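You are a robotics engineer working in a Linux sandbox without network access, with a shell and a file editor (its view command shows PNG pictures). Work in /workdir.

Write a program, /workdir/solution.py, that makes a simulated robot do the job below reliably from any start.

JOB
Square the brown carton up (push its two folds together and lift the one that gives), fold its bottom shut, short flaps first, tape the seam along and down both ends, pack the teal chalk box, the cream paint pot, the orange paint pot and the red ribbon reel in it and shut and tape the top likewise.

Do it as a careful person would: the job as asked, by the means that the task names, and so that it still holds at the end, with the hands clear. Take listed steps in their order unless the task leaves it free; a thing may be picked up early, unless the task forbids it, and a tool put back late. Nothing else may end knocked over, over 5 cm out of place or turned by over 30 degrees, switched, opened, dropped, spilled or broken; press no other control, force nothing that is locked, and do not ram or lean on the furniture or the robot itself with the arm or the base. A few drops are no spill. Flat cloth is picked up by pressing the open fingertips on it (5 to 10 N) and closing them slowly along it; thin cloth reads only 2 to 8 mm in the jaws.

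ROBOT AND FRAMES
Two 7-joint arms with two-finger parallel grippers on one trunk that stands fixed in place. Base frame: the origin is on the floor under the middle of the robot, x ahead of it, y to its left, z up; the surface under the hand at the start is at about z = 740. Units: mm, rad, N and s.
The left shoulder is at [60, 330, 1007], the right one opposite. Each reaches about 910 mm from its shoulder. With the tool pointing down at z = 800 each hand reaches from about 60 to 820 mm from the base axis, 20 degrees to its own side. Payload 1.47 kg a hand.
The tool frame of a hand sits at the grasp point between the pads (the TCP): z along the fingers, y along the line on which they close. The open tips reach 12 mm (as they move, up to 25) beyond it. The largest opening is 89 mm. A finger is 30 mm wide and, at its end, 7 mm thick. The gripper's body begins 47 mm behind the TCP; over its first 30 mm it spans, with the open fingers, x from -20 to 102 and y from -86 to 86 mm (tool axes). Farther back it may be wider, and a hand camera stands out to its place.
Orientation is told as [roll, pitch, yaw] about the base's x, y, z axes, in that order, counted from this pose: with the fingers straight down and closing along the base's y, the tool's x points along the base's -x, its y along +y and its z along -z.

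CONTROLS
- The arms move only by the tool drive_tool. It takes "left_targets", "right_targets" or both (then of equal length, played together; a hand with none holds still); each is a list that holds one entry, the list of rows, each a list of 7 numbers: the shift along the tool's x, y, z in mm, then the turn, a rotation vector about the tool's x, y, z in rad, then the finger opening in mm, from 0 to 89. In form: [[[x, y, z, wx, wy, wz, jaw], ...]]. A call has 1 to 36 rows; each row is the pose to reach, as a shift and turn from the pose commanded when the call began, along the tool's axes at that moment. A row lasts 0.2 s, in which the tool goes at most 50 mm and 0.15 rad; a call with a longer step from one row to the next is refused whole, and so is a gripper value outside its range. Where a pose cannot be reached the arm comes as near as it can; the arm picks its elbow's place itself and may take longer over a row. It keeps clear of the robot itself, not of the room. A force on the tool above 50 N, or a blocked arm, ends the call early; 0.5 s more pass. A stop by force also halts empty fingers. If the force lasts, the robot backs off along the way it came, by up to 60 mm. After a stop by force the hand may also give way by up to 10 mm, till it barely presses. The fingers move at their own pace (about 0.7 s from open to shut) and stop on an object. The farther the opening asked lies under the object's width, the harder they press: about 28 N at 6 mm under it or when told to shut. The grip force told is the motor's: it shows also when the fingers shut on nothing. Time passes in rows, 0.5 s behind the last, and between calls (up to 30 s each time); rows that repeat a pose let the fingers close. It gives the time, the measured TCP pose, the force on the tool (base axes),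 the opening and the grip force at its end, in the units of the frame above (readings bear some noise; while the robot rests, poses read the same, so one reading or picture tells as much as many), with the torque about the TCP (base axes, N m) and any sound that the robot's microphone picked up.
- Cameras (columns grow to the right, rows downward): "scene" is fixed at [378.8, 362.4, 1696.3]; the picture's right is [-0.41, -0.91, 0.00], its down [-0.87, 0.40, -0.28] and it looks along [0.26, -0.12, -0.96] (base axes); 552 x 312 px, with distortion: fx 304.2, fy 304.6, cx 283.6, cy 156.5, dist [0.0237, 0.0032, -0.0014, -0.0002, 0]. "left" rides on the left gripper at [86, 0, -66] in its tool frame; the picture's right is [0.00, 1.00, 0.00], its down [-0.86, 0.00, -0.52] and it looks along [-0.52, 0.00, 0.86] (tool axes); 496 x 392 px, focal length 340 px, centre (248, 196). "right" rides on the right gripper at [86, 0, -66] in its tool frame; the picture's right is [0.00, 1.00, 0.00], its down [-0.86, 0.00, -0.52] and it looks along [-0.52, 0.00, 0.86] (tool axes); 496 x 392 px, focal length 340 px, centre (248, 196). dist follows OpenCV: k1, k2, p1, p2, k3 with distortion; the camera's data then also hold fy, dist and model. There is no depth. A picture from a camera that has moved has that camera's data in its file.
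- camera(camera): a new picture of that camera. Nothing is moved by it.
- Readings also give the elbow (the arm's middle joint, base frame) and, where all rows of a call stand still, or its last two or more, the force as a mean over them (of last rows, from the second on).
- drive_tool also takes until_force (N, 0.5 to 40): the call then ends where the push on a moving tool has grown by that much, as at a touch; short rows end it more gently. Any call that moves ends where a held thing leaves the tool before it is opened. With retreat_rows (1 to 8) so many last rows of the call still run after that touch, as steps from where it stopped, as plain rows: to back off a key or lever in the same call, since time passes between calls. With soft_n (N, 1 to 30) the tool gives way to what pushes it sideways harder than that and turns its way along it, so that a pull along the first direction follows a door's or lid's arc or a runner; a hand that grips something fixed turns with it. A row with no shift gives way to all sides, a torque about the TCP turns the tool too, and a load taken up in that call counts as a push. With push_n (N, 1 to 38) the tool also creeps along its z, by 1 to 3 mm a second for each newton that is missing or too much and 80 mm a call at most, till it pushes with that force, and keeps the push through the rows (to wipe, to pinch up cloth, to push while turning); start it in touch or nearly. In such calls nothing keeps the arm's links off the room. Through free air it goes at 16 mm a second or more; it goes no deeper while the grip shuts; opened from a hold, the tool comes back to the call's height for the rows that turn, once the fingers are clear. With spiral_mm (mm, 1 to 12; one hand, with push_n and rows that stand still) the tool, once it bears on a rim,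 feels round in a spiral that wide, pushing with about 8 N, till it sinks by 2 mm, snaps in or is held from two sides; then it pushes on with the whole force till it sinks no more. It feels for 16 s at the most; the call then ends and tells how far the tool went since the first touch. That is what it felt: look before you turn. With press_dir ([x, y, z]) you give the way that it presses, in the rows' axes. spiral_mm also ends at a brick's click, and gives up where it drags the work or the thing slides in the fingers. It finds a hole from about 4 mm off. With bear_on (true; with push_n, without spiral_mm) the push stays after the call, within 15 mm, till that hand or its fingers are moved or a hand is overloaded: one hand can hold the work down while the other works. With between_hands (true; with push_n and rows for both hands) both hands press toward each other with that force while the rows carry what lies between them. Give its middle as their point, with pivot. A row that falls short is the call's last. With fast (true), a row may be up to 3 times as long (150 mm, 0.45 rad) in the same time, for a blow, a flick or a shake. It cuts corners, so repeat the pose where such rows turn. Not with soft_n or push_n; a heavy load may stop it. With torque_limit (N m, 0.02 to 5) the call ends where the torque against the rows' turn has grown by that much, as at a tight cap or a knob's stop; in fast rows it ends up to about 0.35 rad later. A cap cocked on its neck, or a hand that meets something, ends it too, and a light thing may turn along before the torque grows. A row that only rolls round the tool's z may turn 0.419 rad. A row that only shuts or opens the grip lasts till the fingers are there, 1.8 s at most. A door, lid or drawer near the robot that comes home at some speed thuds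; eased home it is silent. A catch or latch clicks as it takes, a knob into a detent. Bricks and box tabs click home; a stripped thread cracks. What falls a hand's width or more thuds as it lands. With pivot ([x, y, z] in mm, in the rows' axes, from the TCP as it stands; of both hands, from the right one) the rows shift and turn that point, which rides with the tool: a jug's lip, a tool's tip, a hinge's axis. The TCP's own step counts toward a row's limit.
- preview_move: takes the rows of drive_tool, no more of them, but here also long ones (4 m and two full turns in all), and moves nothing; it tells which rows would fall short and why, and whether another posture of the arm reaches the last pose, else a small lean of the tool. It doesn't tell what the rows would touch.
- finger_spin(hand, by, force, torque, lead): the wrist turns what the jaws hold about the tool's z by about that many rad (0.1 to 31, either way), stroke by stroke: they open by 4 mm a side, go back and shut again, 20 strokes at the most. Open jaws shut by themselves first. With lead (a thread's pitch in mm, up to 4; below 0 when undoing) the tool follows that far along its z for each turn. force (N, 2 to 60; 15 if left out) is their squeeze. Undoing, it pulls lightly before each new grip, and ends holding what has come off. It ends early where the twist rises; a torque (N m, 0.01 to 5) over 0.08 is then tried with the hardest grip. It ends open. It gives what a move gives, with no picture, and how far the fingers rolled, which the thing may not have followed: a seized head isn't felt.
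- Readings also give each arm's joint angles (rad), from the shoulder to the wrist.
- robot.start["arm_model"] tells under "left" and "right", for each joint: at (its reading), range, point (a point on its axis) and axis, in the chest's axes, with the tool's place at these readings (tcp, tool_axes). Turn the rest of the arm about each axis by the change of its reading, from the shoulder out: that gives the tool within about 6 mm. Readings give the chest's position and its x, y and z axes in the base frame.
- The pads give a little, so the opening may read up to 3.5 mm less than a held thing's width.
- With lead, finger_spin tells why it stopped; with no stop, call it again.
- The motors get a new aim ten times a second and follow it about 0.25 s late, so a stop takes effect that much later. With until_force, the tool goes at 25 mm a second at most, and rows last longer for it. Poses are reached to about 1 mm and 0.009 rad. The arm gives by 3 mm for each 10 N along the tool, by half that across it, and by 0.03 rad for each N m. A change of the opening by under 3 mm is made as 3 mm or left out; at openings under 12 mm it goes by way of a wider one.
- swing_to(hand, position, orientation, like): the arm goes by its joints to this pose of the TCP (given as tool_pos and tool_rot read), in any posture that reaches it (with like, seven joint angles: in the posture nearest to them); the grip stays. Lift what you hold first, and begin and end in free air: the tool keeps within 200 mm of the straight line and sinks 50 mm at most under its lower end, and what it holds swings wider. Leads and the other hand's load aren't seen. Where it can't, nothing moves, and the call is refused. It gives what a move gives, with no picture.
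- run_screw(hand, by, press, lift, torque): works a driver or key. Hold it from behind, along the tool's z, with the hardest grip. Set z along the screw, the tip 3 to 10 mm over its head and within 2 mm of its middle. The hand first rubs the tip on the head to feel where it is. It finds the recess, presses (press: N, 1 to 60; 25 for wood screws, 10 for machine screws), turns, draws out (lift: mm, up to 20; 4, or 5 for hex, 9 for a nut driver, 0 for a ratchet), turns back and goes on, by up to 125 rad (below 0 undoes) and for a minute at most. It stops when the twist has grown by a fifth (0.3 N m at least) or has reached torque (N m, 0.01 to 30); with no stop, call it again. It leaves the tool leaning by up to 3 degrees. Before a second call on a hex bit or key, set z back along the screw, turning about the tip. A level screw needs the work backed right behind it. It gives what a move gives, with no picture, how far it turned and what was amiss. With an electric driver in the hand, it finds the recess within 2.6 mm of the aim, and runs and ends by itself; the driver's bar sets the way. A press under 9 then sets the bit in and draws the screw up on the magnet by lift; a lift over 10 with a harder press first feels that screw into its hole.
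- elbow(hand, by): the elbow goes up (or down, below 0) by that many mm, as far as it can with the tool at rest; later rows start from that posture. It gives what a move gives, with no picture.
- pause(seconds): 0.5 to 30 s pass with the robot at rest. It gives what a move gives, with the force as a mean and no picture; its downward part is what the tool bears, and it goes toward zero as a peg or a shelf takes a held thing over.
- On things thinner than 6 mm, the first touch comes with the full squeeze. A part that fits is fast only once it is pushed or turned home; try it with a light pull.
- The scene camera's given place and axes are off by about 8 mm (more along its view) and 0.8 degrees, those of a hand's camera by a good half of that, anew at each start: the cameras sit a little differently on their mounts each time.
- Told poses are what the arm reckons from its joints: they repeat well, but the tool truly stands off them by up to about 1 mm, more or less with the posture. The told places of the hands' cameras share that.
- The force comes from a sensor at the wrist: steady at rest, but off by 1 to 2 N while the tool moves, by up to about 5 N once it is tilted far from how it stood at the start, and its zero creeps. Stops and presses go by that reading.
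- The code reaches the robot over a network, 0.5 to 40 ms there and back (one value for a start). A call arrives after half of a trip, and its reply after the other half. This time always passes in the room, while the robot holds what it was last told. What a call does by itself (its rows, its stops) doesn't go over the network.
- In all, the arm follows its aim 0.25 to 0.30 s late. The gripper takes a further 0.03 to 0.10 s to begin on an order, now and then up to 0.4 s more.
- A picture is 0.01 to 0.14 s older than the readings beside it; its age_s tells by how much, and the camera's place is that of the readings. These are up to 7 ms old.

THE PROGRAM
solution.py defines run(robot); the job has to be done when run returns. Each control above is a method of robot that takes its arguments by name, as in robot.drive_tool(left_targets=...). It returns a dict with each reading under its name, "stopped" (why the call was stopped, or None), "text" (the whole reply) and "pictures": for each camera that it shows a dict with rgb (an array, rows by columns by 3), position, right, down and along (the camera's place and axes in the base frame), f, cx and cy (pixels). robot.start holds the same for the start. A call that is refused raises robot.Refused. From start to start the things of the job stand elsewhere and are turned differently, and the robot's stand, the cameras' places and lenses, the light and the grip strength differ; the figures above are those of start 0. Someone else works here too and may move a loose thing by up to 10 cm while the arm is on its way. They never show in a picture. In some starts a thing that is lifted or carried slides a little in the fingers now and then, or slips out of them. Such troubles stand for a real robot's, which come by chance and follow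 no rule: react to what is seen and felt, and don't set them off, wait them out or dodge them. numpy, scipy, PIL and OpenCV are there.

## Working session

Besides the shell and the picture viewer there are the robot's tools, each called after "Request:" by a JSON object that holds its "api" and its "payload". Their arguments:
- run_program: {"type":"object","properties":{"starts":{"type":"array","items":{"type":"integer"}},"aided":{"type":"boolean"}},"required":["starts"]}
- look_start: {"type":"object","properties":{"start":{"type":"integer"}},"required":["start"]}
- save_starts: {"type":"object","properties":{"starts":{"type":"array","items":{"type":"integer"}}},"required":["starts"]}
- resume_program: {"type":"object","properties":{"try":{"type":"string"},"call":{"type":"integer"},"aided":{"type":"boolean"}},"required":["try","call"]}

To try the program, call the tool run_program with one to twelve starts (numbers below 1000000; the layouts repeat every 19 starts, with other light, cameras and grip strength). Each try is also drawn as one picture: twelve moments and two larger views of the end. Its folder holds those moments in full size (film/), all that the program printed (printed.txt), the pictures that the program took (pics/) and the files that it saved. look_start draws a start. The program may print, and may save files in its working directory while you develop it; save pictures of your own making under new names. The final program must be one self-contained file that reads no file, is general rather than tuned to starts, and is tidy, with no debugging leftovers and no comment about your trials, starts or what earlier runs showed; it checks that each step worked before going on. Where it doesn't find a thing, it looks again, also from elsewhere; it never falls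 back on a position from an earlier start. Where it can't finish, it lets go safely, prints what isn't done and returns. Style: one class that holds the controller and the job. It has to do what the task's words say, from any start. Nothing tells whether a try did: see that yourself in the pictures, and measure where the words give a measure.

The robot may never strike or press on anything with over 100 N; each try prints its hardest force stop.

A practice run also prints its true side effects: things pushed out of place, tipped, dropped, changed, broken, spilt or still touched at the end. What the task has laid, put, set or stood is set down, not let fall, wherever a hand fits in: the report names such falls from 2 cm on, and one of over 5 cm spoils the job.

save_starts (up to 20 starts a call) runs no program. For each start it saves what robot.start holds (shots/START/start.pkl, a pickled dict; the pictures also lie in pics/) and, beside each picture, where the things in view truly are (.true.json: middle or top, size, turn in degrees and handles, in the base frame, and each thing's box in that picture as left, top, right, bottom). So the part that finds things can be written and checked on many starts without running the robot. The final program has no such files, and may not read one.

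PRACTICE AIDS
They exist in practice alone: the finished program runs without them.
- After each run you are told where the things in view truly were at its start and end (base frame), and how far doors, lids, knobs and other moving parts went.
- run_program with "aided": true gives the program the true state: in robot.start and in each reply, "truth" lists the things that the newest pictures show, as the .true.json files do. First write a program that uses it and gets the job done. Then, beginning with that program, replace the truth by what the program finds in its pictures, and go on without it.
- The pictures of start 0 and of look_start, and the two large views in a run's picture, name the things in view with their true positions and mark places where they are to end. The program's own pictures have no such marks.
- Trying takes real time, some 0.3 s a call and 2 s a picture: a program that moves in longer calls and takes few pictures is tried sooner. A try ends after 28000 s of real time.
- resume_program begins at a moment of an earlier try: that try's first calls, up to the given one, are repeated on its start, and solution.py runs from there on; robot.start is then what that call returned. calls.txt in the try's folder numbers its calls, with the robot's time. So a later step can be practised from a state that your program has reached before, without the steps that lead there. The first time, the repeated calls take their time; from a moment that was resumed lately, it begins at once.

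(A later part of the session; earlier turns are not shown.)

```bash
cd /workdir && wc -l src/*.py && cat src/a_head.py src/a_shapes.py
```

```text
  117 src/a_head.py
  114 src/a_shapes.py
  317 src/b_motion.py
  148 src/c_eyes.py
   38 src/c_room.py
  190 src/d_find.py
  260 src/e_square.py
   82 src/f_flaps.py
  137 src/g_tape.py
   83 src/h_pack.py
 1486 total
"""Squares up a flat carton, tapes its bottom, packs four things in it and tapes its top.

Lengths are in mm and angles in degrees. A pose is (position, rotation matrix); a way point is
(position, rotation matrix, jaw opening). A place on the table is (x, y, yaw).
"""
import itertools
import math
import re

import cv2
import numpy as np
from scipy.optimize import least_squares
from scipy.spatial.transform import Rotation

X, Y, Z = np.eye(3)
HANDS = ('left', 'right')
TOOL_DOWN = np.diag([-1.0, 1.0, -1.0])
TABLE = 740.0
CAMERA_PLACE, CAMERA_TILT = np.array([86.0, 0.0, -66.0]), 31.1
FINGER_EDGE = 13.6


def vec(*values):
    return np.array(values, float)


def unit(v):
    return np.asarray(v, float) / np.linalg.norm(v)


def sin(angle):
    return math.sin(math.radians(angle))


def cos(angle):
    return math.cos(math.radians(angle))


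def wrap(angle):
    return (angle + 180) % 360 - 180


def heading(v):
    return math.degrees(math.atan2(v[1], v[0]))


def along(yaw):
    return vec(cos(yaw), sin(yaw), 0)


def turn(axis, angle):
    return Rotation.from_rotvec(unit(axis) * math.radians(angle)).as_matrix()


def rotation_between(a, b):
    """Rotation vector, in a's axes, that takes orientation a to b."""
    return Rotation.from_matrix(a.T @ b).as_rotvec()


def frame(z, x):
    """The orientation with this z axis and its x axis as near to x as can be."""
    z = unit(z)
    x = unit(x - z * np.dot(x, z))
    return np.column_stack([x, np.cross(z, x), z])


def axes(place, height=0.0):
    """The point at this height over a place on the table, and the place's two level axes."""
    return vec(place[0], place[1], TABLE + height), along(place[2]), along(place[2] + 90)


def tip_reach(opening):
    """How far the fingertips reach beyond the TCP."""
    return math.sqrt(55 ** 2 - (opening / 2 - 9) ** 2) - 29.9


def tool(yaw, lean=0.0):
    """Fingers down and the camera towards yaw; with a lean the fingers point to the camera's side."""
    return frame(-Z * cos(lean) + along(yaw) * sin(lean), along(yaw))


def viewpoint(target, yaw=0.0, tilt=0.0, distance=400.0):
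    """The way point from which the camera sees a target, from the side at yaw and tilt off the vertical."""
    rotation = tool(yaw, CAMERA_TILT - tilt - 4)
    return target + (Z * cos(tilt) + along(yaw) * sin(tilt)) * distance - rotation @ CAMERA_PLACE, rotation, 89


def palm_frame(out, tilt, forth=-Z, camera=1):
    """Both fingers' side edges face against out and lean in by tilt; the camera is outside (1) or inside (-1)."""
    return frame(forth * cos(tilt) - out * sin(tilt), out * camera)


def palm(point, out, tilt, forth=-Z, camera=1):
    """The way point that sets the inner corners of the half open fingertips on both sides of a point."""
    rotation = palm_frame(out, tilt, forth, camera)
    return point - rotation @ vec(-FINGER_EDGE * camera, 0, tip_reach(60)), rotation, 60


def on_flap(hinge, out, fold, lever, rotation, opening=0, off=0.0):
    """The way point with the fingertips on the outside of a flap that is folded so far, at lever from its hinge."""
    normal = out * cos(fold) + Z * sin(fold)
    bulk = 15 * abs(rotation[:, 0] @ normal) + (opening / 2 + 5) * abs(rotation[:, 1] @ normal)
    tip = hinge + (Z * cos(fold) - out * sin(fold)) * lever + normal * (3.5 + off + bulk)
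    return tip - rotation[:, 2] * tip_reach(opening), rotation, opening


def raised(way, by):
    return (way[0] + Z * by, *way[1:])


def swing_of(direction):
    """The shortest rotation that takes straight down to this direction."""
    axis = np.cross(-Z, direction)
    if np.linalg.norm(axis) < 1e-9:
        return np.eye(3)
    return turn(axis, math.degrees(math.acos(np.clip(-direction[2], -1, 1))))

# Shapes: each is a list of convex bodies (corner points, colour).

LENGTH, WIDTH, HEIGHT, CARD = 220.0, 150.0, 96.0, 3.5
FLAP, FLAT = 75.0, 2.0
GOODS = {'teal chalk box': ('teal', 88.0, 50.0, 24.0), 'cream paint pot': ('cream', 47.0, 47.0, 54.0),
         'orange paint pot': ('orange', 47.0, 47.0, 54.0), 'red ribbon reel': ('red', 54.0, 54.0, 31.0)}
COLOURS = {'card': (0.46, 0.04), 'orange': (1.05, 0.07), 'red': (0.72, -0.35), 'teal': (-0.42, 0.19),
           'cream': (0.13, 0.03)}
CORNERS = np.array(list(itertools.product((0, 1), repeat=3)), float)


def brick(corner, *edges):
    return corner + CORNERS @ np.array(edges)


def drum(x, y, radius, low, high):
    return np.array([(x + radius * cos(a), y + radius * sin(a), z) for a in range(0, 360, 15) for z in (low, high)])


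def placed(bodies, origin, rotation):
    return [(points @ rotation.T + origin, colour) for points, colour in bodies]


def tube(corner=90.0, upper=(0, 0), lower=(0, 0)):
    """The carton about its middle: x along the long walls, z along the tube.

    corner is the angle between its walls; upper and lower tell how far the (short, long) flaps are folded.
    """
    slant = along(corner) * WIDTH
    ring = np.array([0 * X, X * LENGTH, X * LENGTH + slant, slant]) - (X * LENGTH + slant) / 2
    bodies = []
    for i, start in enumerate(ring):
        side = ring[(i + 1) % 4] - start
        forth = unit(side)
        out = vec(forth[1], -forth[0], 0)
        bodies.append(brick(start - Z * HEIGHT / 2, side, out * CARD, Z * HEIGHT))
        for up, folds in ((Z, upper), (-Z, lower)):
            fold = folds[1 - i % 2]
            hinge = start + forth * 3 + up * (HEIGHT / 2 - CARD * (i % 2))
            bodies.append(brick(hinge, side - forth * 6, (out * cos(fold) + up * sin(fold)) * CARD,
                                (up * cos(fold) - out * sin(fold)) * FLAP))
    return [(body, 'card') for body in bodies]


def lying_tube(values):
    """The carton on a long wall, at (x, y, yaw, corner angle); the flat blank is one such."""
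    middle, u, v = axes(values, CARD + sin(values[3]) * WIDTH / 2)
    return placed(tube(values[3]), middle, np.column_stack([u, Z, -v]))


def flat_blank(values):
    return lying_tube((*values, FLAT))


def standing_tube(values):
    """The carton on its open flaps, at (x, y, yaw, corner angle, folds of the short and long upper flaps)."""
    return placed(tube(values[3], values[4:6]), axes(values, WAIST[standing_tube])[0], turn(Z, values[2]))


def carton_on_end(place):
    """The carton on a short wall, with its shut end ahead."""
    middle, u, v = axes(place, LENGTH / 2 + CARD)
    return placed(tube(90, (90, 90)), middle, np.column_stack([-Z, v, u]))


def upright_carton(values):
    """The carton on its shut bottom; values as for the standing tube."""
    return placed(tube(values[3], values[4:6], (90, 90)), axes(values, WAIST[upright_carton])[0], turn(Z, values[2]))


WAIST = {standing_tube: 124.0, upright_carton: 51.5}


def good(name):
    """The shape of one of the goods, as a function of its place."""
    colour, length, width, height = GOODS[name]
    if length > width:
        body = brick(vec(-length / 2, -width / 2, 0), X * length, Y * width, Z * height)
    else:
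        body = drum(0, 0, width / 2 - 0.5, 0, height)
    return lambda place: placed([(body, colour)], axes(place)[0], turn(Z, place[2]))


# The tape gun in its own axes: x from the handle to the roller, z along the roller.
GUN_HUB = vec(35.7, 10.3, 0)
GUN = [(drum(*GUN_HUB[:2], 53.3, -23, 24.5), 'orange'), (drum(*GUN_HUB[:2], 36.1, 24.4, 24.9), 'red'),
       (brick(vec(-152, -27.2, -13.2), X * 128, Y * 21.4, Z * 26.4), 'red')]
GUN_HEIGHT = 29.0
ROLLER, NOSE, GUN_GRIP = vec(141.5, -51, 0), vec(150, -17, -29), vec(-48, -17, 1)


def lying_gun(place):
    return placed(GUN, axes(place, GUN_HEIGHT)[0], turn(Z, place[2]))


def gun_frame(u, slope):
    """The gun's axes with its roller across u and its handle raised by slope from the direction against u."""
    x = u * cos(slope) - Z * sin(slope)
    y = u * sin(slope) + Z * cos(slope)
    return np.column_stack([x, y, np.cross(x, y)])


def gun_pose(seat, roller, u, slope):
    """The way point that puts the roller at a point; seat is the tool's pose in the gun's axes."""
    basis = gun_frame(u, slope)
    return roller + basis @ (seat[0] - ROLLER), basis @ seat[1], 0


# How far the blank slides while it opens, and the carton's yaw while it is turned over and packed.
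SLIDE, TUMBLE_YAW = 90.0, -5.0
# Each thing's grip height, the hand's lean, offset along the carton and yaw in it, the height that the
# thing is set down on, and the opening that lets it go.
PACKING = {'teal chalk box': (30, 8, 0, -40, 7, 56), 'cream paint pot': (48, -20, -79, 0, 7, 51),
           'orange paint pot': (48, -20, 79, -180, 7, 51), 'red ribbon reel': (31, 5, 0, -33, 31, 60)}
```

```bash
cd /workdir && cat src/b_motion.py
```

```text
class Unfinished(Exception):
    """A step of the job could not be done."""


class Slipped(Unfinished):
    """What a hand held has left its fingers."""


class CartonJob:
    """The controller of both arms, what they see, and the steps of the job."""

    def __init__(self, robot):
        self.robot = robot
        self.now = robot.start
        self.heard = []
        self.aim = {}
        self.jaw = {hand: min(89.0, robot.start[hand + '_width']) for hand in HANDS}
        self.chain = {hand: self.read_chain(robot.start['arm_model'][hand]) for hand in HANDS}
        self.mount = {hand: np.zeros(6) for hand in HANDS}
        self.grey = {}
        self.held = {}
        self.places = {}
        self.front = self.side = self.leaflet = self.station = None
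        self.carton = self.shape = self.seat = None
        self.sync()

    # Readings

    def pose(self, hand):
        rotation = Rotation.from_euler('xyz', self.now[hand + '_tool_rot']).as_matrix()
        return vec(*self.now[hand + '_tool_pos']), rotation @ TOOL_DOWN

    def force(self, hand):
        return vec(*self.now[hand + '_ft_force'])

    def width(self, hand):
        return self.now[hand + '_width']

    def joints(self, hand):
        return vec(*self.now[hand + '_joint angles'])

    def sync(self, hands=HANDS):
        for hand in hands:
            self.aim[hand] = self.pose(hand)

    def note(self, reply):
        self.now = reply
        if reply.get('heard'):
            self.heard.append(reply['heard'])
        return reply

    # The arms' kinematics and the room that they take

    def read_chain(self, model):
        chest = vec(*self.now['chest position'])
        axis = np.array([unit(a) for a in model['axis']])
        cross = [np.cross(np.eye(3), a) for a in axis]
        return dict(at=vec(*model['at']), range=np.array(model['range']).T, axis=axis, cross=cross,
                    cross2=[k @ k for k in cross], point=np.array(model['point']) + chest,
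                    tcp=vec(*model['tcp']) + chest,
                    rotation=Rotation.from_matrix(np.array(model['tool_axes']).T).as_matrix())

    def forward(self, hand, q):
        """The tool's pose, and each joint's point and axis, at these joint angles."""
        chain = self.chain[hand]
        rotation, shift = np.eye(3), np.zeros(3)
        points, directions = np.empty((7, 3)), np.empty((7, 3))
        for i, angle in enumerate(q - chain['at']):
            points[i] = rotation @ chain['point'][i] + shift
            directions[i] = rotation @ chain['axis'][i]
            rotation = rotation + rotation @ (math.sin(angle) * chain['cross'][i]
                                              + (1 - math.cos(angle)) * chain['cross2'][i])
            shift = points[i] - rotation @ chain['point'][i]
        return rotation @ chain['tcp'] + shift, rotation @ chain['rotation'], points, directions

    def refine(self, hand, position, rotation, q, third=0.15):
        """Joint angles near q for this pose, or None; third is how readily the third joint turns."""
        low, high = self.chain[hand]['range']
        for _ in range(25):
            at, facing, points, directions = self.forward(hand, q)
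            error = np.r_[(position - at) / 300, facing @ rotation_between(facing, rotation)]
            if np.linalg.norm(error) < 2e-3:
                return q
            jacobian = np.vstack([np.cross(directions, at - points).T / 300, directions.T])
            eased = jacobian.T * vec(1, 1, third, 1, 1, 1, 1)[:, None]
            step = eased @ np.linalg.solve(jacobian @ eased + 1e-3 * np.eye(6), error)
            q = np.clip(q + step * min(1, 0.4 / np.abs(step).max()), low + 0.04, high - 0.04)
        return None

    def inverse(self, hand, position, rotation):
        """Joint angles with the elbow up for this pose, or None if there are none."""
        sense = self.chain[hand]['axis'][0][2]
        wrist = position - rotation[:, 2] * 247 - self.chain[hand]['point'][0]
        roll = math.radians(heading(wrist) - self.twist(hand, position, rotation)) * sense
        for fifth, last in ((0, roll), (-1.7, -2), (1.7, 2), (-1.7, 1), (1.7, -1)) if np.linalg.norm(wrist) < 780 else ():
            q = self.refine(hand, position, rotation, vec(math.radians(heading(wrist)) * sense, 0.1, 0, 2, fifth, 1, last))
            if q is not None:
                return q
        return None

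    def twist(self, hand, position, rotation):
        """The camera's yaw, counted so that the last joint needn't pass its limit."""
        yaw = heading((swing_of(rotation[:, 2]).T @ rotation)[:, 0])
        bearing = heading(position - rotation[:, 2] * 247 - self.chain[hand]['point'][0])
        return bearing + wrap(yaw - bearing)

    @staticmethod
    def hand_balls(position, rotation, opening):
        """Balls (x, y, z, radius) that make up a hand with its camera and wrist."""
        tip, half = tip_reach(opening), opening / 2
        balls = [(0, 0, -122, 40), (-30, 0, -103, 27), (89, 0, -80, 21), (55, 0, -92, 14),
                 (0, 0, -170, 42), (0, 0, -215, 43), (0, 0, -262, 45)]
        for side in (-1, 1):
            balls += [(x, side * (half + 3), tip - 6, 6) for x in (-9, 9)]
            balls += [(0, side * (half + 9), tip - 32, 15), (0, side * (44 + 0.7 * half), -50, 13),
                      (0, side * 15, -80, 37)]
        balls = np.array(balls, float)
        balls[:, :3] = balls[:, :3] @ rotation.T + position
        return balls

    def arm_balls(self, hand, q):
        """Balls that make up the elbow and the forearm, which bows to the outer side."""
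        _, _, points, directions = self.forward(hand, q)
        elbow, wrist = points[3], points[5]
        bow = directions[5] * (72 if hand == 'left' else -72)
        balls = [(*(elbow + directions[3] * side), 52) for side in (-40, 40)]
        balls += [(*(elbow + (wrist - elbow) * part), 48) for part in (0.25, 0.45, 1)]
        balls += [(*(wrist + bow), 42), (*(wrist + bow + (elbow - wrist) * 0.25), 36)]
        return np.array(balls)

    @staticmethod
    def gap(balls, blocks):
        """Least gap between balls and upright blocks (x, y, yaw, half length, half width, rounding, top)."""
        blocks = np.array(blocks, float)
        dx, dy = (balls[:, None, i] - blocks[:, i] for i in (0, 1))
        c, s = np.cos(np.radians(blocks[:, 2])), np.sin(np.radians(blocks[:, 2]))
        a, b = np.abs(dx * c + dy * s) - blocks[:, 3], np.abs(dy * c - dx * s) - blocks[:, 4]
        level = np.hypot(np.maximum(a, 0), np.maximum(b, 0)) + np.minimum(np.maximum(a, b), 0) - blocks[:, 5]
        up = balls[:, None, 2] - blocks[:, 6]
        outside = np.hypot(np.maximum(level, 0), np.maximum(up, 0))
        return float((outside + np.minimum(np.maximum(level, up), 0) - balls[:, None, 3]).min())

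    # Moving

    def play(self, paths, **options):
        """Drives the hands through their rows; False if the robot stopped or fell short."""
        count = max(len(path) for path in paths.values())
        paths = {hand: path + path[-1:] * (count - len(path)) for hand, path in paths.items()}
        first = alarms = 0
        while first < count:
            targets = {}
            for hand, path in paths.items():
                origin, basis = self.aim[hand]
                targets[hand + '_targets'] = [[
                    [float(value) for value in (*(basis.T @ (p - origin)), *rotation_between(basis, r), jaw)]
                    for p, r, jaw in path[first:first + 36]]]
            reply = self.note(self.robot.drive_tool(**targets, **options))
            for hand, path in paths.items():
                position, rotation, self.jaw[hand] = path[first:first + 36][-1]
                self.aim[hand] = (position, rotation)
            resting = {hand: [self.way(hand)] * count for hand in HANDS}
            if reply['stopped']:
                self.sync()
            self.check_hold()
            if reply['stopped']:
                row = re.search(r'row (\d+)', reply['stopped'])
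                alarms += 1
                if 'left the tool' not in reply['stopped'] or not row or alarms > 4:
                    return False
                paths = paths if options else {**resting, **paths}
                first += max(0, int(row.group(1)) - 2)
                continue
            short = [hand for hand in paths if hand + ' hand out of reach' in reply['text'] and self.is_off(hand)]
            if short:
                self.sync(short)
                return False
            first += 36
        return True

    def check_hold(self):
        for hand, (name, width) in list(self.held.items()):
            if self.width(hand) < width - 9:
                del self.held[hand]
                raise Slipped(f'the {name} slipped out of the hand')

    def is_off(self, hand):
        """Whether the tool stands farther from its aim than its load explains."""
        position, rotation = self.pose(hand)
        load = np.linalg.norm(self.force(hand))
        return (np.linalg.norm(position - self.aim[hand][0]) > 2 + 0.8 * load
                or np.linalg.norm(rotation_between(rotation, self.aim[hand][1])) > 0.015 + 0.008 * load)

    def way(self, hand, way=None):
        """A way point, completed from the hand's present aim."""
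        present = (*self.aim[hand], self.jaw[hand])
        way = tuple(way or ()) + (None,) * 3
        return tuple(old if new is None else new for old, new in zip(present, way))

    @staticmethod
    def rows_for(a, b, step, spin):
        return max(1, math.ceil(max(np.linalg.norm(b[0] - a[0]) / step,
                                    np.linalg.norm(rotation_between(a[1], b[1])) / spin)))

    @staticmethod
    def between(a, b, count):
        spin = rotation_between(a[1], b[1])
        return [(a[0] + (b[0] - a[0]) * part, a[1] @ Rotation.from_rotvec(spin * part).as_matrix(), b[2])
                for part in np.arange(1, count + 1) / count]

    def move(self, hand, *ways, step=30, spin=0.1, rest=0, **options):
        """Straight lines through the way points; step and spin are the most that a row may go."""
        path = [self.way(hand)]
        for way in ways:
            way = self.way(hand, way)
            path += self.between(path[-1], way, self.rows_for(path[-1], way, step, spin))
        return self.play({hand: path[1:] + path[-1:] * rest}, **options)

    def move_both(self, *pairs, step=30, spin=0.1, rest=0, **options):
        """As move, with a (left, right) pair of way points that are reached together."""
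        paths = {hand: [self.way(hand)] for hand in HANDS}
        for pair in pairs:
            ends = {hand: self.way(hand, way) for hand, way in zip(HANDS, pair)}
            count = max(self.rows_for(paths[hand][-1], ends[hand], step, spin) for hand in HANDS)
            for hand in HANDS:
                paths[hand] += self.between(paths[hand][-1], ends[hand], count)
        return self.play({hand: path[1:] + path[-1:] * rest for hand, path in paths.items()}, **options)

    def shift(self, hand, by, **options):
        return self.move(hand, (self.aim[hand][0] + by,), **options)

    def grip(self, hand, opening):
        return self.move(hand, (None, None, opening), rest=1)

    def touch(self, hand, by, force):
        """Moves gently until the hand meets something; False if it doesn't."""
        self.shift(hand, by, step=2, until_force=force)
        return bool(self.now['stopped'])

    def press(self, hand, direction, force, give, zero, most=4.0):
        """Moves along a direction until the hand pushes with a force; give is the mm that a newton takes."""
        for _ in range(7):
            missing = force + (self.force(hand) - zero) @ direction
            if abs(missing) < 1.5:
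                return True
            self.shift(hand, direction * np.clip(missing * give, -most, most), step=3, rest=3)
        return False

    def flight(self, hand, goal, height, pace):
        """Rows that rise to a height, cross over and come down to the goal, easing in and out."""
        start, goal = self.way(hand), self.way(hand, goal)
        twists = [self.twist(hand, *start[:2]), self.twist(hand, *goal[:2])]
        sense = self.chain[hand]['axis'][0][2]
        q = self.joints(hand)
        if abs(q[6]) > 2.2:
            twists[0] += 360 * round((math.degrees((q[0] - q[6]) * sense) - twists[0]) / 360)
        high = [vec(*way[0][:2], max(way[0][2], height)) for way in (start, goal)]

        def crossing(part):
            facing = unit(start[1][:, 2] * (1 - part) + goal[1][:, 2] * part)
            return (high[0] + (high[1] - high[0]) * part,
                    swing_of(facing) @ tool(twists[0] + (twists[1] - twists[0]) * part), goal[2])

        course = self.between(start, (high[0], *start[1:]), 20)
        course += [crossing(part) for part in np.arange(1, 61) / 60]
        course += self.between((high[1], *goal[1:]), goal, 20)
        course.insert(0, start)
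        cost = np.cumsum([0] + [max(np.linalg.norm(b[0] - a[0]) / 45,
                                    np.linalg.norm(rotation_between(a[1], b[1])) / 0.135, 1e-6)
                                for a, b in zip(course, course[1:])]) / pace
        speeds = np.ones(math.ceil(cost[-1]) + 3)
        for stop in range(0, 200, 36):
            for offset, speed in ((0, 0.3), (-1, 0.3), (1, 0.7), (-2, 0.7)):
                if 0 <= stop + offset < len(speeds):
                    speeds[stop + offset] = speed
        speeds = np.r_[speeds, np.ones(len(speeds) // 18), 0.7, 0.3]
        rows = []
        for at in np.interp(np.cumsum(speeds) / speeds.sum() * cost[-1], cost, np.arange(len(cost))):
            i = min(int(at), len(course) - 2)
            a, b = course[i], course[i + 1]
            spin = Rotation.from_rotvec(rotation_between(a[1], b[1]) * (at - i)).as_matrix()
            rows.append((a[0] + (b[0] - a[0]) * (at - i), a[1] @ spin, b[2]))
        return rows

    def fly(self, height=0.0, pace=1.0, **goals):
        """Takes one hand or both through free air to their goals."""
        if self.play({hand: self.flight(hand, goal, height, pace) for hand, goal in goals.items()}):
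            for hand in goals:
                self.straighten(hand)
            return True
        return (len(goals) > 1 and not self.now['stopped']
                and all([self.fly(height, pace, **{hand: goal}) for hand, goal in goals.items()]))

    def straighten(self, hand):
        """Brings the elbow back into the upright plane through shoulder and wrist, from which it drifts."""
        position, rotation = self.aim[hand]
        for _ in range(0 if hand == 'right' and hand in self.held else 6):
            q = self.joints(hand)
            if abs(q[2]) < (0.2 if hand == 'left' else 0.4):
                return
            q = self.refine(hand, position, rotation, q + vec(1, 0, -1, 0, 0, 0, 0) * np.clip(q[2], -0.5, 0.5), 0)
            if q is None:
                return
            try:
                self.note(self.robot.swing_to(
                    hand=hand, position=position.tolist(), like=q.tolist(),
                    orientation=Rotation.from_matrix(rotation @ TOOL_DOWN).as_euler('xyz').tolist()))
            except self.robot.Refused:
                return
            if self.now['stopped']:
                return self.sync()

    @staticmethod
    def ensure(condition, trouble):
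        if not condition:
            raise Unfinished(trouble)
```

```bash
cd /workdir && cat src/c_eyes.py src/c_room.py src/d_find.py
```

```text
    # Seeing

    def view(self, hand):
        """A new picture of a hand's camera, as warmth, greenness and lightness against the table's grey."""
        picture = self.robot.camera(camera=hand)['pictures'][hand]
        return self.develop(hand, picture)

    def develop(self, hand, picture):
        red, green, blue = np.log(cv2.GaussianBlur(picture['rgb'].astype(np.float32), (0, 0), 0.8) + 6).transpose(2, 0, 1)
        tint = np.dstack([red - blue, green - (red + blue) / 2, (red + green + blue) / 3])
        if hand not in self.grey:
            plain = (np.abs(tint[..., 0]) < 0.22) & (np.abs(tint[..., 1]) < 0.1)
            plain &= tint[..., 2] > np.percentile(tint[..., 2], 60) - 0.4
            self.grey[hand] = np.median(tint[plain], axis=0)
        tint -= self.grey[hand]
        rows, columns = np.indices(tint.shape[:2])
        fingers = (tint[..., 2] < -0.45) & (np.abs(tint[..., :2]).max(axis=2) < 0.25) & (rows > picture['cy'] + 35)
        if self.width(hand) > 80:
            fingers &= np.abs(columns - picture['cx']) > 90
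        tint[cv2.dilate(fingers.astype(np.uint8), np.ones((7, 7))) > 0] = np.nan
        basis = np.column_stack([picture[name] for name in ('right', 'down', 'along')])
        return dict(hand=hand, tint=tint, position=vec(*picture['position']), basis=basis,
                    f=picture['f'], centre=vec(picture['cx'], picture['cy']) - 0.5)

    def project(self, view, points):
        """Pixels (column, row) of points, with the camera's mount as it has been measured."""
        mount = self.mount[view['hand']]
        local = (points - view['position']) @ view['basis'] - mount[:3]
        local = local + np.cross(local, np.radians(mount[3:]))
        return local[..., :2] / np.maximum(local[..., 2:], 5) * view['f'] + view['centre']

    @staticmethod
    def likeness(view, colour):
        """How much each pixel has of a colour, from 0 to 1."""
        if colour not in view:
            hue = vec(*COLOURS[colour])
            strength = np.linalg.norm(hue)
            share = view['tint'][..., :2] @ hue / strength ** 2
            astray = np.abs(view['tint'][..., :2] @ vec(-hue[1], hue[0])) / strength
            like = np.minimum(share, 2.2 - astray / (0.03 + 0.1 * strength * np.maximum(share, 1)))
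            if colour in ('card', 'cream'):
                like = np.minimum(like, (1.9 - share) * 3 if colour == 'card' else 3 - share)
            view[colour] = np.nan_to_num(np.clip(like * (view['tint'][..., 2] > -1.7), 0, 1), nan=0.5).astype(np.float32)
        return view[colour]

    @staticmethod
    def sample(image, pixels, outside=np.nan):
        flat = np.clip(pixels, -9, 9999).reshape(-1, 2).astype(np.float32)
        flat = np.resize(flat, (len(flat) // 1000 + 1, 1000, 2))
        values = cv2.remap(image, flat, None, cv2.INTER_LINEAR, borderValue=float(outside))
        return values.ravel()[:pixels.size // 2].reshape(pixels.shape[:-1])

    def outline(self, view, bodies):
        """Points on a shape's outline in a picture: (two corners, the part between them, the normal, colour)."""
        marks, first = [], 0
        cover = {colour: np.zeros(view['tint'].shape[:2], np.float32) for _, colour in bodies}
        for points, colour in bodies:
            pixels = np.clip(self.project(view, points), -3000, 3000)
            hull = cv2.convexHull(pixels.astype(np.float32), returnPoints=False)[:, 0]
            cv2.fillConvexPoly(cover[colour], np.round(pixels[hull] * 16).astype(np.int32), 1, shift=4)
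            for a, b in zip(hull, np.roll(hull, -1)):
                side = pixels[b] - pixels[a]
                count = round(np.linalg.norm(side) / 5)
                normal = vec(side[1], -side[0]) / (np.linalg.norm(side) + 1e-9)
                for part in (np.arange(count) + 0.5) / max(count, 1):
                    marks.append((first + a, first + b, part, *normal, *(pixels[a] + side * part),
                                  list(cover).index(colour)))
            first += len(points)
        marks = np.array(marks).reshape(-1, 8)
        for index, colour in enumerate(cover):
            mine = marks[marks[:, 7] == index]
            inner, outer, beyond = (self.sample(cover[colour], mine[:, 5:7] + mine[:, 3:5] * out) for out in (-3, 2, 5))
            yield colour, mine[(inner > 0.9) & (outer < 0.1) & (beyond < 0.1)]

    def edges(self, view, bodies, reach):
        """Where the picture has each colour's edge near the outline, and how many points could be tried."""
        steps = np.arange(-reach - 3, reach + 3.1, 0.5)
        found, tried = [], 0
        for colour, marks in self.outline(view, bodies):
            pixels = marks[:, None, 5:7] + marks[:, None, 3:5] * steps[:, None]
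            like = np.nan_to_num(self.sample(self.likeness(view, colour), pixels), nan=0.5)
            total = np.cumsum(like, axis=1) - like / 2
            drop = (2 * total[:, 6:-6] - total[:, :-12] - total[:, 12:]) / 6
            best = np.argmax(drop - 0.15 * np.abs(steps[6:-6]) / reach, axis=1)
            rows = np.arange(len(marks))
            inner, outer = like[rows, best], like[rows, best + 12]
            middle = ((total[rows, best + 12] - total[rows, best]) / 12 - outer) / np.maximum(inner - outer, 0.1)
            offset = steps[best] + 6 * np.clip(middle, 0.2, 0.8)
            light = self.sample(view['tint'][..., 2].copy(), marks[:, 5:7] + marks[:, 3:5] * (offset[:, None] + 4))
            clear = light > -1.0
            marks[:, 5:7] += marks[:, 3:5] * offset[:, None]
            found.append(marks[clear & (drop[rows, best] > 0.4)])
            tried += clear.sum()
        return np.vstack(found), tried

    def fit(self, shape, guess, spread, views, reaches=(12, 6, 3, 3), calibrate=False):
        """The shape's values that lay its outline on the pictures' edges, and the share of it that matches."""
        count = len(guess)
        guess, spread = vec(*guess), vec(*spread)
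        if calibrate:
            guess, spread = np.r_[guess, np.zeros(12)], np.r_[spread, np.tile([5, 5, 5, 0.4, 0.4, 0.4], 2)]

        def misfit(values):
            if calibrate:
                self.mount = dict(zip(HANDS, values[count:].reshape(2, 6)))
            corners = np.vstack([points for points, _ in shape(values[:count])])
            errors = []
            for view, (marks, _) in zip(views, seen):
                a, b = corners[marks[:, 0].astype(int)], corners[marks[:, 1].astype(int)]
                pixels = self.project(view, a + (b - a) * marks[:, 2:3])
                errors.append(((pixels - marks[:, 5:7]) * marks[:, 3:5]).sum(axis=1))
            return np.concatenate(errors)

        def robust(values):
            errors = misfit(values) / (reach / 4)
            return np.r_[errors / (1 + errors ** 2) ** 0.4, (values - guess) / spread]

        values = np.r_[guess[:count], *self.mount.values()][:len(guess)]
        for reach in reaches:
            seen = [self.edges(view, shape(values[:count]), reach) for view in views]
            values = least_squares(robust, values, x_scale=spread, max_nfev=12, ftol=1e-4).x
        matching = (np.abs(misfit(values)) < 1.5).sum()
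        return values[:count], matching / max(20, sum(tried for _, tried in seen))

    def search(self, shape, guess, views, span, turns, step=10):
        """The place within a span and these turns where the shape best covers its colours."""
        origin = vec(guess[0], guess[1], 0)
        grid = np.arange(-span, span + 1, step)
        shifts = np.array([(x, y, 0) for x in grid for y in grid])
        best = (-1, None)
        for angle in turns:
            scores = []
            for colour in {colour for _, colour in shape(guess)}:
                points = np.vstack([(body + (body.mean(axis=0) - body) * 0.12)[::max(1, len(body) // 16 * 2 - 1)]
                                    for body, own in shape((*guess[:2], guess[2] + angle, *guess[3:])) if own == colour])
                for view in views:
                    if 'soft ' + colour not in view:
                        like = np.where(view['tint'][..., 2] < -1.0, np.maximum(0.5, self.likeness(view, colour)),
                                        self.likeness(view, colour))
                        view['soft ' + colour] = cv2.GaussianBlur(like, (0, 0), 2.5)
                    pixels = self.project(view, shifts[:, None] + points)
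                    scores.append(self.sample(view['soft ' + colour], pixels, 0.5).mean(axis=1))
            score = np.mean(scores, axis=0)
            if score.max() > best[0]:
                best = (score.max(), (*(origin + shifts[score.argmax()])[:2], guess[2] + angle, *guess[3:]))
        return vec(*best[1])


    def steps_across(self, views, middles, runs, normal):
        """Steps in lightness across lines on the table, and where they lead from bare table to something grey."""
        points = middles[:, None] + runs
        sides = [np.concatenate([np.dstack([
            self.sample(view['tint'][..., i].copy(), self.project(view, points + normal * side)) for i in range(3)])
            for view in views], axis=1) for side in (-18, -5, 5, 18)]
        usable = np.all([np.abs(side[..., 0]) < 0.15 for side in sides], axis=0)
        usable &= (sides[1][..., 2] > -0.8) & (np.abs(sides[0][..., 2] - sides[1][..., 2]) < 0.1)
        return np.nan_to_num(sides[2][..., 2] - sides[1][..., 2]), usable

    def table_front(self, views, inside):
        """The x of the table's front edge, looked for from a point on the table."""
        xs = np.arange(inside, 100, -2)
        step, usable = self.steps_across(views, np.outer(xs, X) + Z * TABLE, np.outer(range(-300, 420, 8), Y), -X)
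        scores = (usable & (np.abs(step) > 0.08)).sum(axis=1) / (usable.sum(axis=1) + 40)
        first = np.argmax(scores > 0.6 * scores.max())
        return float(xs[first + 2]) if scores.max() > 0.25 and first < len(xs) - 2 else None

    def table_side(self, views, front):
        """The y of the dark gap between the table and the wall."""
        ys = np.arange(340, 760, 2)
        step, usable = self.steps_across(views, np.outer(ys, Y) + Z * TABLE,
                                         np.outer(front + np.arange(20, 480, 5), X), Y)
        scores = (np.clip(-step, -0.15, 0.15) * usable).sum(axis=1) / (usable.sum(axis=1) + 20)
        return float(ys[scores.argmax()]) if scores.max() > 0.02 else None

    def leaflet_foot(self, views, front, y):
        """The middle and the yaw of the leaflet's lower edge, looked for about this y."""
        xs, best = front + np.arange(330, 600, 3), (0.2, None)
        for yaw, aside in itertools.product(range(-18, 19, 2), range(-90, 91, 30)):
            step, usable = self.steps_across(views, np.outer(xs, X) + vec(0, y + aside, TABLE),
                                             np.outer(range(-204, 205, 12), along(yaw + 90)), along(yaw))
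            marked = usable & (step > 0.15)
            scores = (marked.sum(axis=1) - (usable & ~marked).sum(axis=1) / 2) / 50
            if scores.max() > best[0]:
                best = (scores.max(), (float(xs[scores.argmax()]), y + aside, yaw))
        return best[1]

    # Finding things

    def look(self, height=1080.0, **ways):
        """Flies the hands to their viewpoints and returns what they see."""
        self.fly(height, **ways)
        return [self.view(hand) for hand in ways]

    def overhead(self, hand, x, y, distance=420.0):
        """A view straight down on a point of the table, or from as near to it as the arm gets."""
        way = viewpoint(vec(x, min(y, (self.side or 475) - 170), TABLE), distance=distance)
        while self.inverse(hand, *way[:2]) is None and way[0][0] > 300:
            way = (way[0] - X * 20, *way[1:])
        return self.look(**{hand: way})

    def park(self, *hands):
        for hand in hands:
            self.fly(1080, **{hand: (vec(330, 250 if hand == 'left' else -270, 1100), tool(0), 89)})

    def locate(self, shape, guesses, spread, views, span=130, least=0.6):
        """The values of a shape near one of the guesses or within a span of it; None if the pictures don't show it."""
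        best = (least, None)
        for wide, guess in itertools.product((0, span) if span else (0,), guesses):
            if best[0] < 0.85:
                start = self.search(shape, guess, views, wide, range(-30, 31, 6)) if wide else guess
                values, share = self.fit(shape, start, spread, views)
                if share > best[0]:
                    best = (share, values)
        return best[1]

    def slot_is_left(self, place, views):
        """Whether the dark slots between the blank's upper flaps lie on the side against its yaw."""
        middle, u, v = axes(place, 11)
        darkness = []
        for side in (-1, 1):
            points = middle + np.array([[u * (side * 35 + a) + v * b for a in range(-8, 9)]
                                        for b in (-110, -90, -70, 70, 90, 110)])
            light = np.vstack([self.sample(view['tint'][..., 2].copy(), self.project(view, points)) for view in views])
            darkness.append(np.nan_to_num(np.ptp(light, axis=1)).sum())
        return darkness[0] > darkness[1]

    def survey(self):
        """Finds the blank, measures the cameras' mounts on it, and maps the table and the things on it."""
        for x in (500, 620, 400):
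            views = self.look(right=(vec(x, -120, 1090), tool(-90), 89)) + self.look(left=(vec(x, 220, 1090), tool(90), 89))
            blank = self.search(flat_blank, (x, 50, -90), views, 240, range(-90, 90, 8), 20)
            blank, share = self.fit(flat_blank, blank, (50, 50, 20), views, (20, 12, 6, 5), calibrate=True)
            if share > 0.6:
                break
        else:
            raise Unfinished("the flat carton wasn't found")
        x, y = np.clip(blank[0], 420, 600), np.clip(blank[1], -40, 140)
        self.park('right')
        views += self.look(left=(vec(x, y + 10, 1080), tool(-90), 89))
        views += self.look(0, left=(vec(x - 40, y + 120, 900), tool(0, 10), 89))
        left = self.overhead('left', x - 60, 300) + self.overhead('left', x + 130, 300)
        views += self.look(right=(vec(x, y - 80, 1080), tool(90), 89))
        views += self.look(0, right=(vec(x - 40, y - 110, 920), tool(0, 10), 89))
        right = self.overhead('right', x + 130, y - 60) + self.overhead('right', x + 20, y - 310)
        views += left + right
        blank, _ = self.fit(flat_blank, blank, (50, 50, 20), views, (8, 5, 3, 3), calibrate=True)
        blank[2] = wrap(blank[2] + (90 if self.slot_is_left(blank, views[:2]) else 270)) - 90
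        self.carton, self.shape = vec(*blank, FLAT), lying_tube
        self.front = self.table_front(views, round(blank[0]) - 60) or blank[0] - 130
        self.side = self.table_side(left, self.front) or 450.0
        self.leaflet = self.leaflet_foot(views, self.front, self.side - 480) or (self.front + 375, self.side - 480, 0)
        for name in GOODS:
            self.places[name] = self.spot(name, left)
        self.places['gun'] = self.spot_gun(right[1:])
        for name in [name for name, place in self.places.items() if place is None]:
            self.find(name)

    def blobs(self, view, colour, height):
        """Points at a height under the middles of a picture's patches of a colour."""
        mask = cv2.morphologyEx((self.likeness(view, colour) > 0.6).astype(np.uint8), cv2.MORPH_OPEN, np.ones((4, 4)))
        _, _, stats, middles = cv2.connectedComponentsWithStats(cv2.dilate(mask, np.ones((7, 7))))
        for area, middle in zip(stats[1:, 4], middles[1:]):
            ray = view['basis'] @ vec(*((middle - view['centre']) / view['f']), 1)
            depth = (TABLE + height - view['position'][2]) / ray[2]
            if depth > 0 and 900 < area * (depth / view['f']) ** 2 < 14000:
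                yield view['position'] + ray * depth

    def spot(self, name, views):
        """Where one of the goods stands on the table, or None."""
        colour, length, width, height = GOODS[name]
        shape, best = good(name), (0.55, None)
        for point in [point for view in views for point in self.blobs(view, colour, height * 0.7)]:
            if self.front - 10 < point[0] < self.front + 540 and self.side - 640 < point[1] < self.side + 10:
                guess = self.search(shape, (*point[:2], 0), views, 16, range(0, 180, 10) if length > width else [0], 4)
                place, share = self.fit(shape, guess, (20, 20, 20), views, (8, 5, 3))
                if share > best[0]:
                    best = (share, place)
        return best[1]

    def spot_gun(self, views):
        """Where the tape gun lies, or None."""
        best = (0.7, None)
        for hub in [point for view in views for point in self.blobs(view, 'red', 54)]:
            def about_hub(values):
                return lying_gun((*(vec(*values[:2], 0) - turn(Z, values[2]) @ GUN_HUB)[:2], values[2]))

            values = self.search(about_hub, (*hub[:2], 0), views, 8, range(-180, 180, 5), 8)
            values, share = self.fit(about_hub, values, (20, 20, 20), views)
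            origin = vec(*values[:2], 0) - turn(Z, values[2]) @ GUN_HUB
            handle = origin + np.array([(x, -17, TABLE + 42) for x in range(-110, -30, 10)]) @ turn(Z, values[2]).T
            red = max(np.mean(self.sample(self.likeness(view, 'red'), self.project(view, handle), 0) > 0.6)
                      for view in views)
            if share > best[0] and red > 0.6:
                best = (share, vec(*origin[:2], values[2]))
        return best[1]

    def find(self, name):
        """Looks for the gun or one of the goods, first where it last was."""
        hand, y = ('right', self.side - 780) if name == 'gun' else ('left', self.side - 170)
        last = [self.places[name][:2]] if self.places.get(name) is not None else []
        inward = -150 if hand == 'left' else 150
        for x, y in last + [(self.front + depth, y + aside) for aside in (0, inward) for depth in (300, 140, 430)]:
            views = self.overhead(hand, x, y, 400)
            place = self.spot_gun(views) if name == 'gun' else self.spot(name, views)
            if place is not None:
                self.places[name] = place
                return place
        raise Unfinished(f"the {name} wasn't found")

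    def find_carton(self, shape, *guesses, spread=(15, 15, 6, 4, 10, 5)):
        """Looks at the carton from both sides and notes how it stands; returns the views."""
        spread = spread[:len(guesses[0])]
        target = np.mean([points.mean(axis=0) for points, _ in shape(guesses[0])], axis=0)
        for yaws, tilt, distance in (((100, -80), 33, 430), ((125, -110), 30, 460), ((70, -130), 25, 400)):
            ways = [viewpoint(target, yaw, tilt, distance) for yaw in yaws]
            for hand, way in zip(HANDS, ways):
                while self.inverse(hand, *way[:2]) is None and way[0][0] > 300:
                    way[0][0] -= 15
            views = self.look(**dict(zip(HANDS, ways)))
            values = self.locate(shape, guesses, spread, views)
            if values is not None:
                self.carton, self.shape = values, shape
                return views
        raise Unfinished("the carton isn't as it should be")

    def obstacles(self, *without):
        """Blocks for the wall, the leaflet, what stands behind and on the far right, and the loose things."""
        foot, forth, _ = axes(self.leaflet)
        blocks = [(500, self.side + 510, 0, 2000, 500, 0, 3000), (500, self.side - 1245, 0, 2000, 300, 0, 835),
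                  (self.front + 720, self.side - 130, 0, 200, 130, 0, 835)]
        blocks += [(*(foot + forth * (back + 100))[:2], self.leaflet[2], 100, 235, 0, top)
                   for back, top in ((-5, 790), (12, 845), (32, 900), (52, 955), (72, 1010))]
        for name, place in self.places.items():
            if name in without or place is None:
                continue
            if name == 'gun':
                middle, u, v = axes(place)
                blocks += [(*(middle + u * a + v * b)[:2], place[2], *size) for a, b, *size in (
                    (36, 10, 0, 0, 54, 798), (-88, -17, 65, 11, 0, 783), (55, -25, 100, 25, 13, 798))]
            else:
                _, length, width, height = GOODS[name]
                size = (length / 2, width / 2, 0) if length > width else (0, 0, width / 2)
                blocks.append((*place[:3], *size, TABLE + height))
        return blocks

    @staticmethod
    def rim_balls(place, length, width):
        """Small balls round a footprint on the table."""
        middle, u, v = axes(place, 10)
        rim = [(a, b) for a in np.linspace(-1, 1, 15) for b in (-1, 1)]
        rim += [(a, b) for a in (-1, 1) for b in np.linspace(-0.8, 0.8, 9)]
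        return np.array([(*(middle + u * a * length / 2 + v * b * width / 2), 1) for a, b in rim])

    def arm_room(self, hand, way, blocks):
        """The gap that elbow and forearm keep at a way point; far below zero if it is out of reach."""
        q = self.inverse(hand, *way[:2])
        if q is None:
            return -100.0
        other = self.chain[HANDS[hand == 'left']]['point'][0]
        return self.gap(self.arm_balls(hand, q), blocks + [(*other[:2], 0, 0, 0, 90, 1400)])

    def choose(self, options, blocks, enough=18.0):
        """The value of the option (value, cost, balls, {hand: way points}) with most room for its cost, and that room."""
        ranked = []
        for value, cost, balls, ways in options:
            ways = [(hand, way) for hand in ways for way in ways[hand]]
            balls = np.vstack([*balls, *(self.hand_balls(*way) for _, way in ways)])
            ranked.append((min(enough, self.gap(balls, blocks)), cost, value, ways))
        best = (-np.inf, None, None)
        for room, cost, value, ways in sorted(ranked, key=lambda option: option[1] - option[0]):
            for hand, way in ways:
                if room - cost > best[0]:
                    room = min(room, self.arm_room(hand, way, blocks))
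            if room - cost > best[0]:
                best = (room - cost, value, room)
        return best[1:]
```

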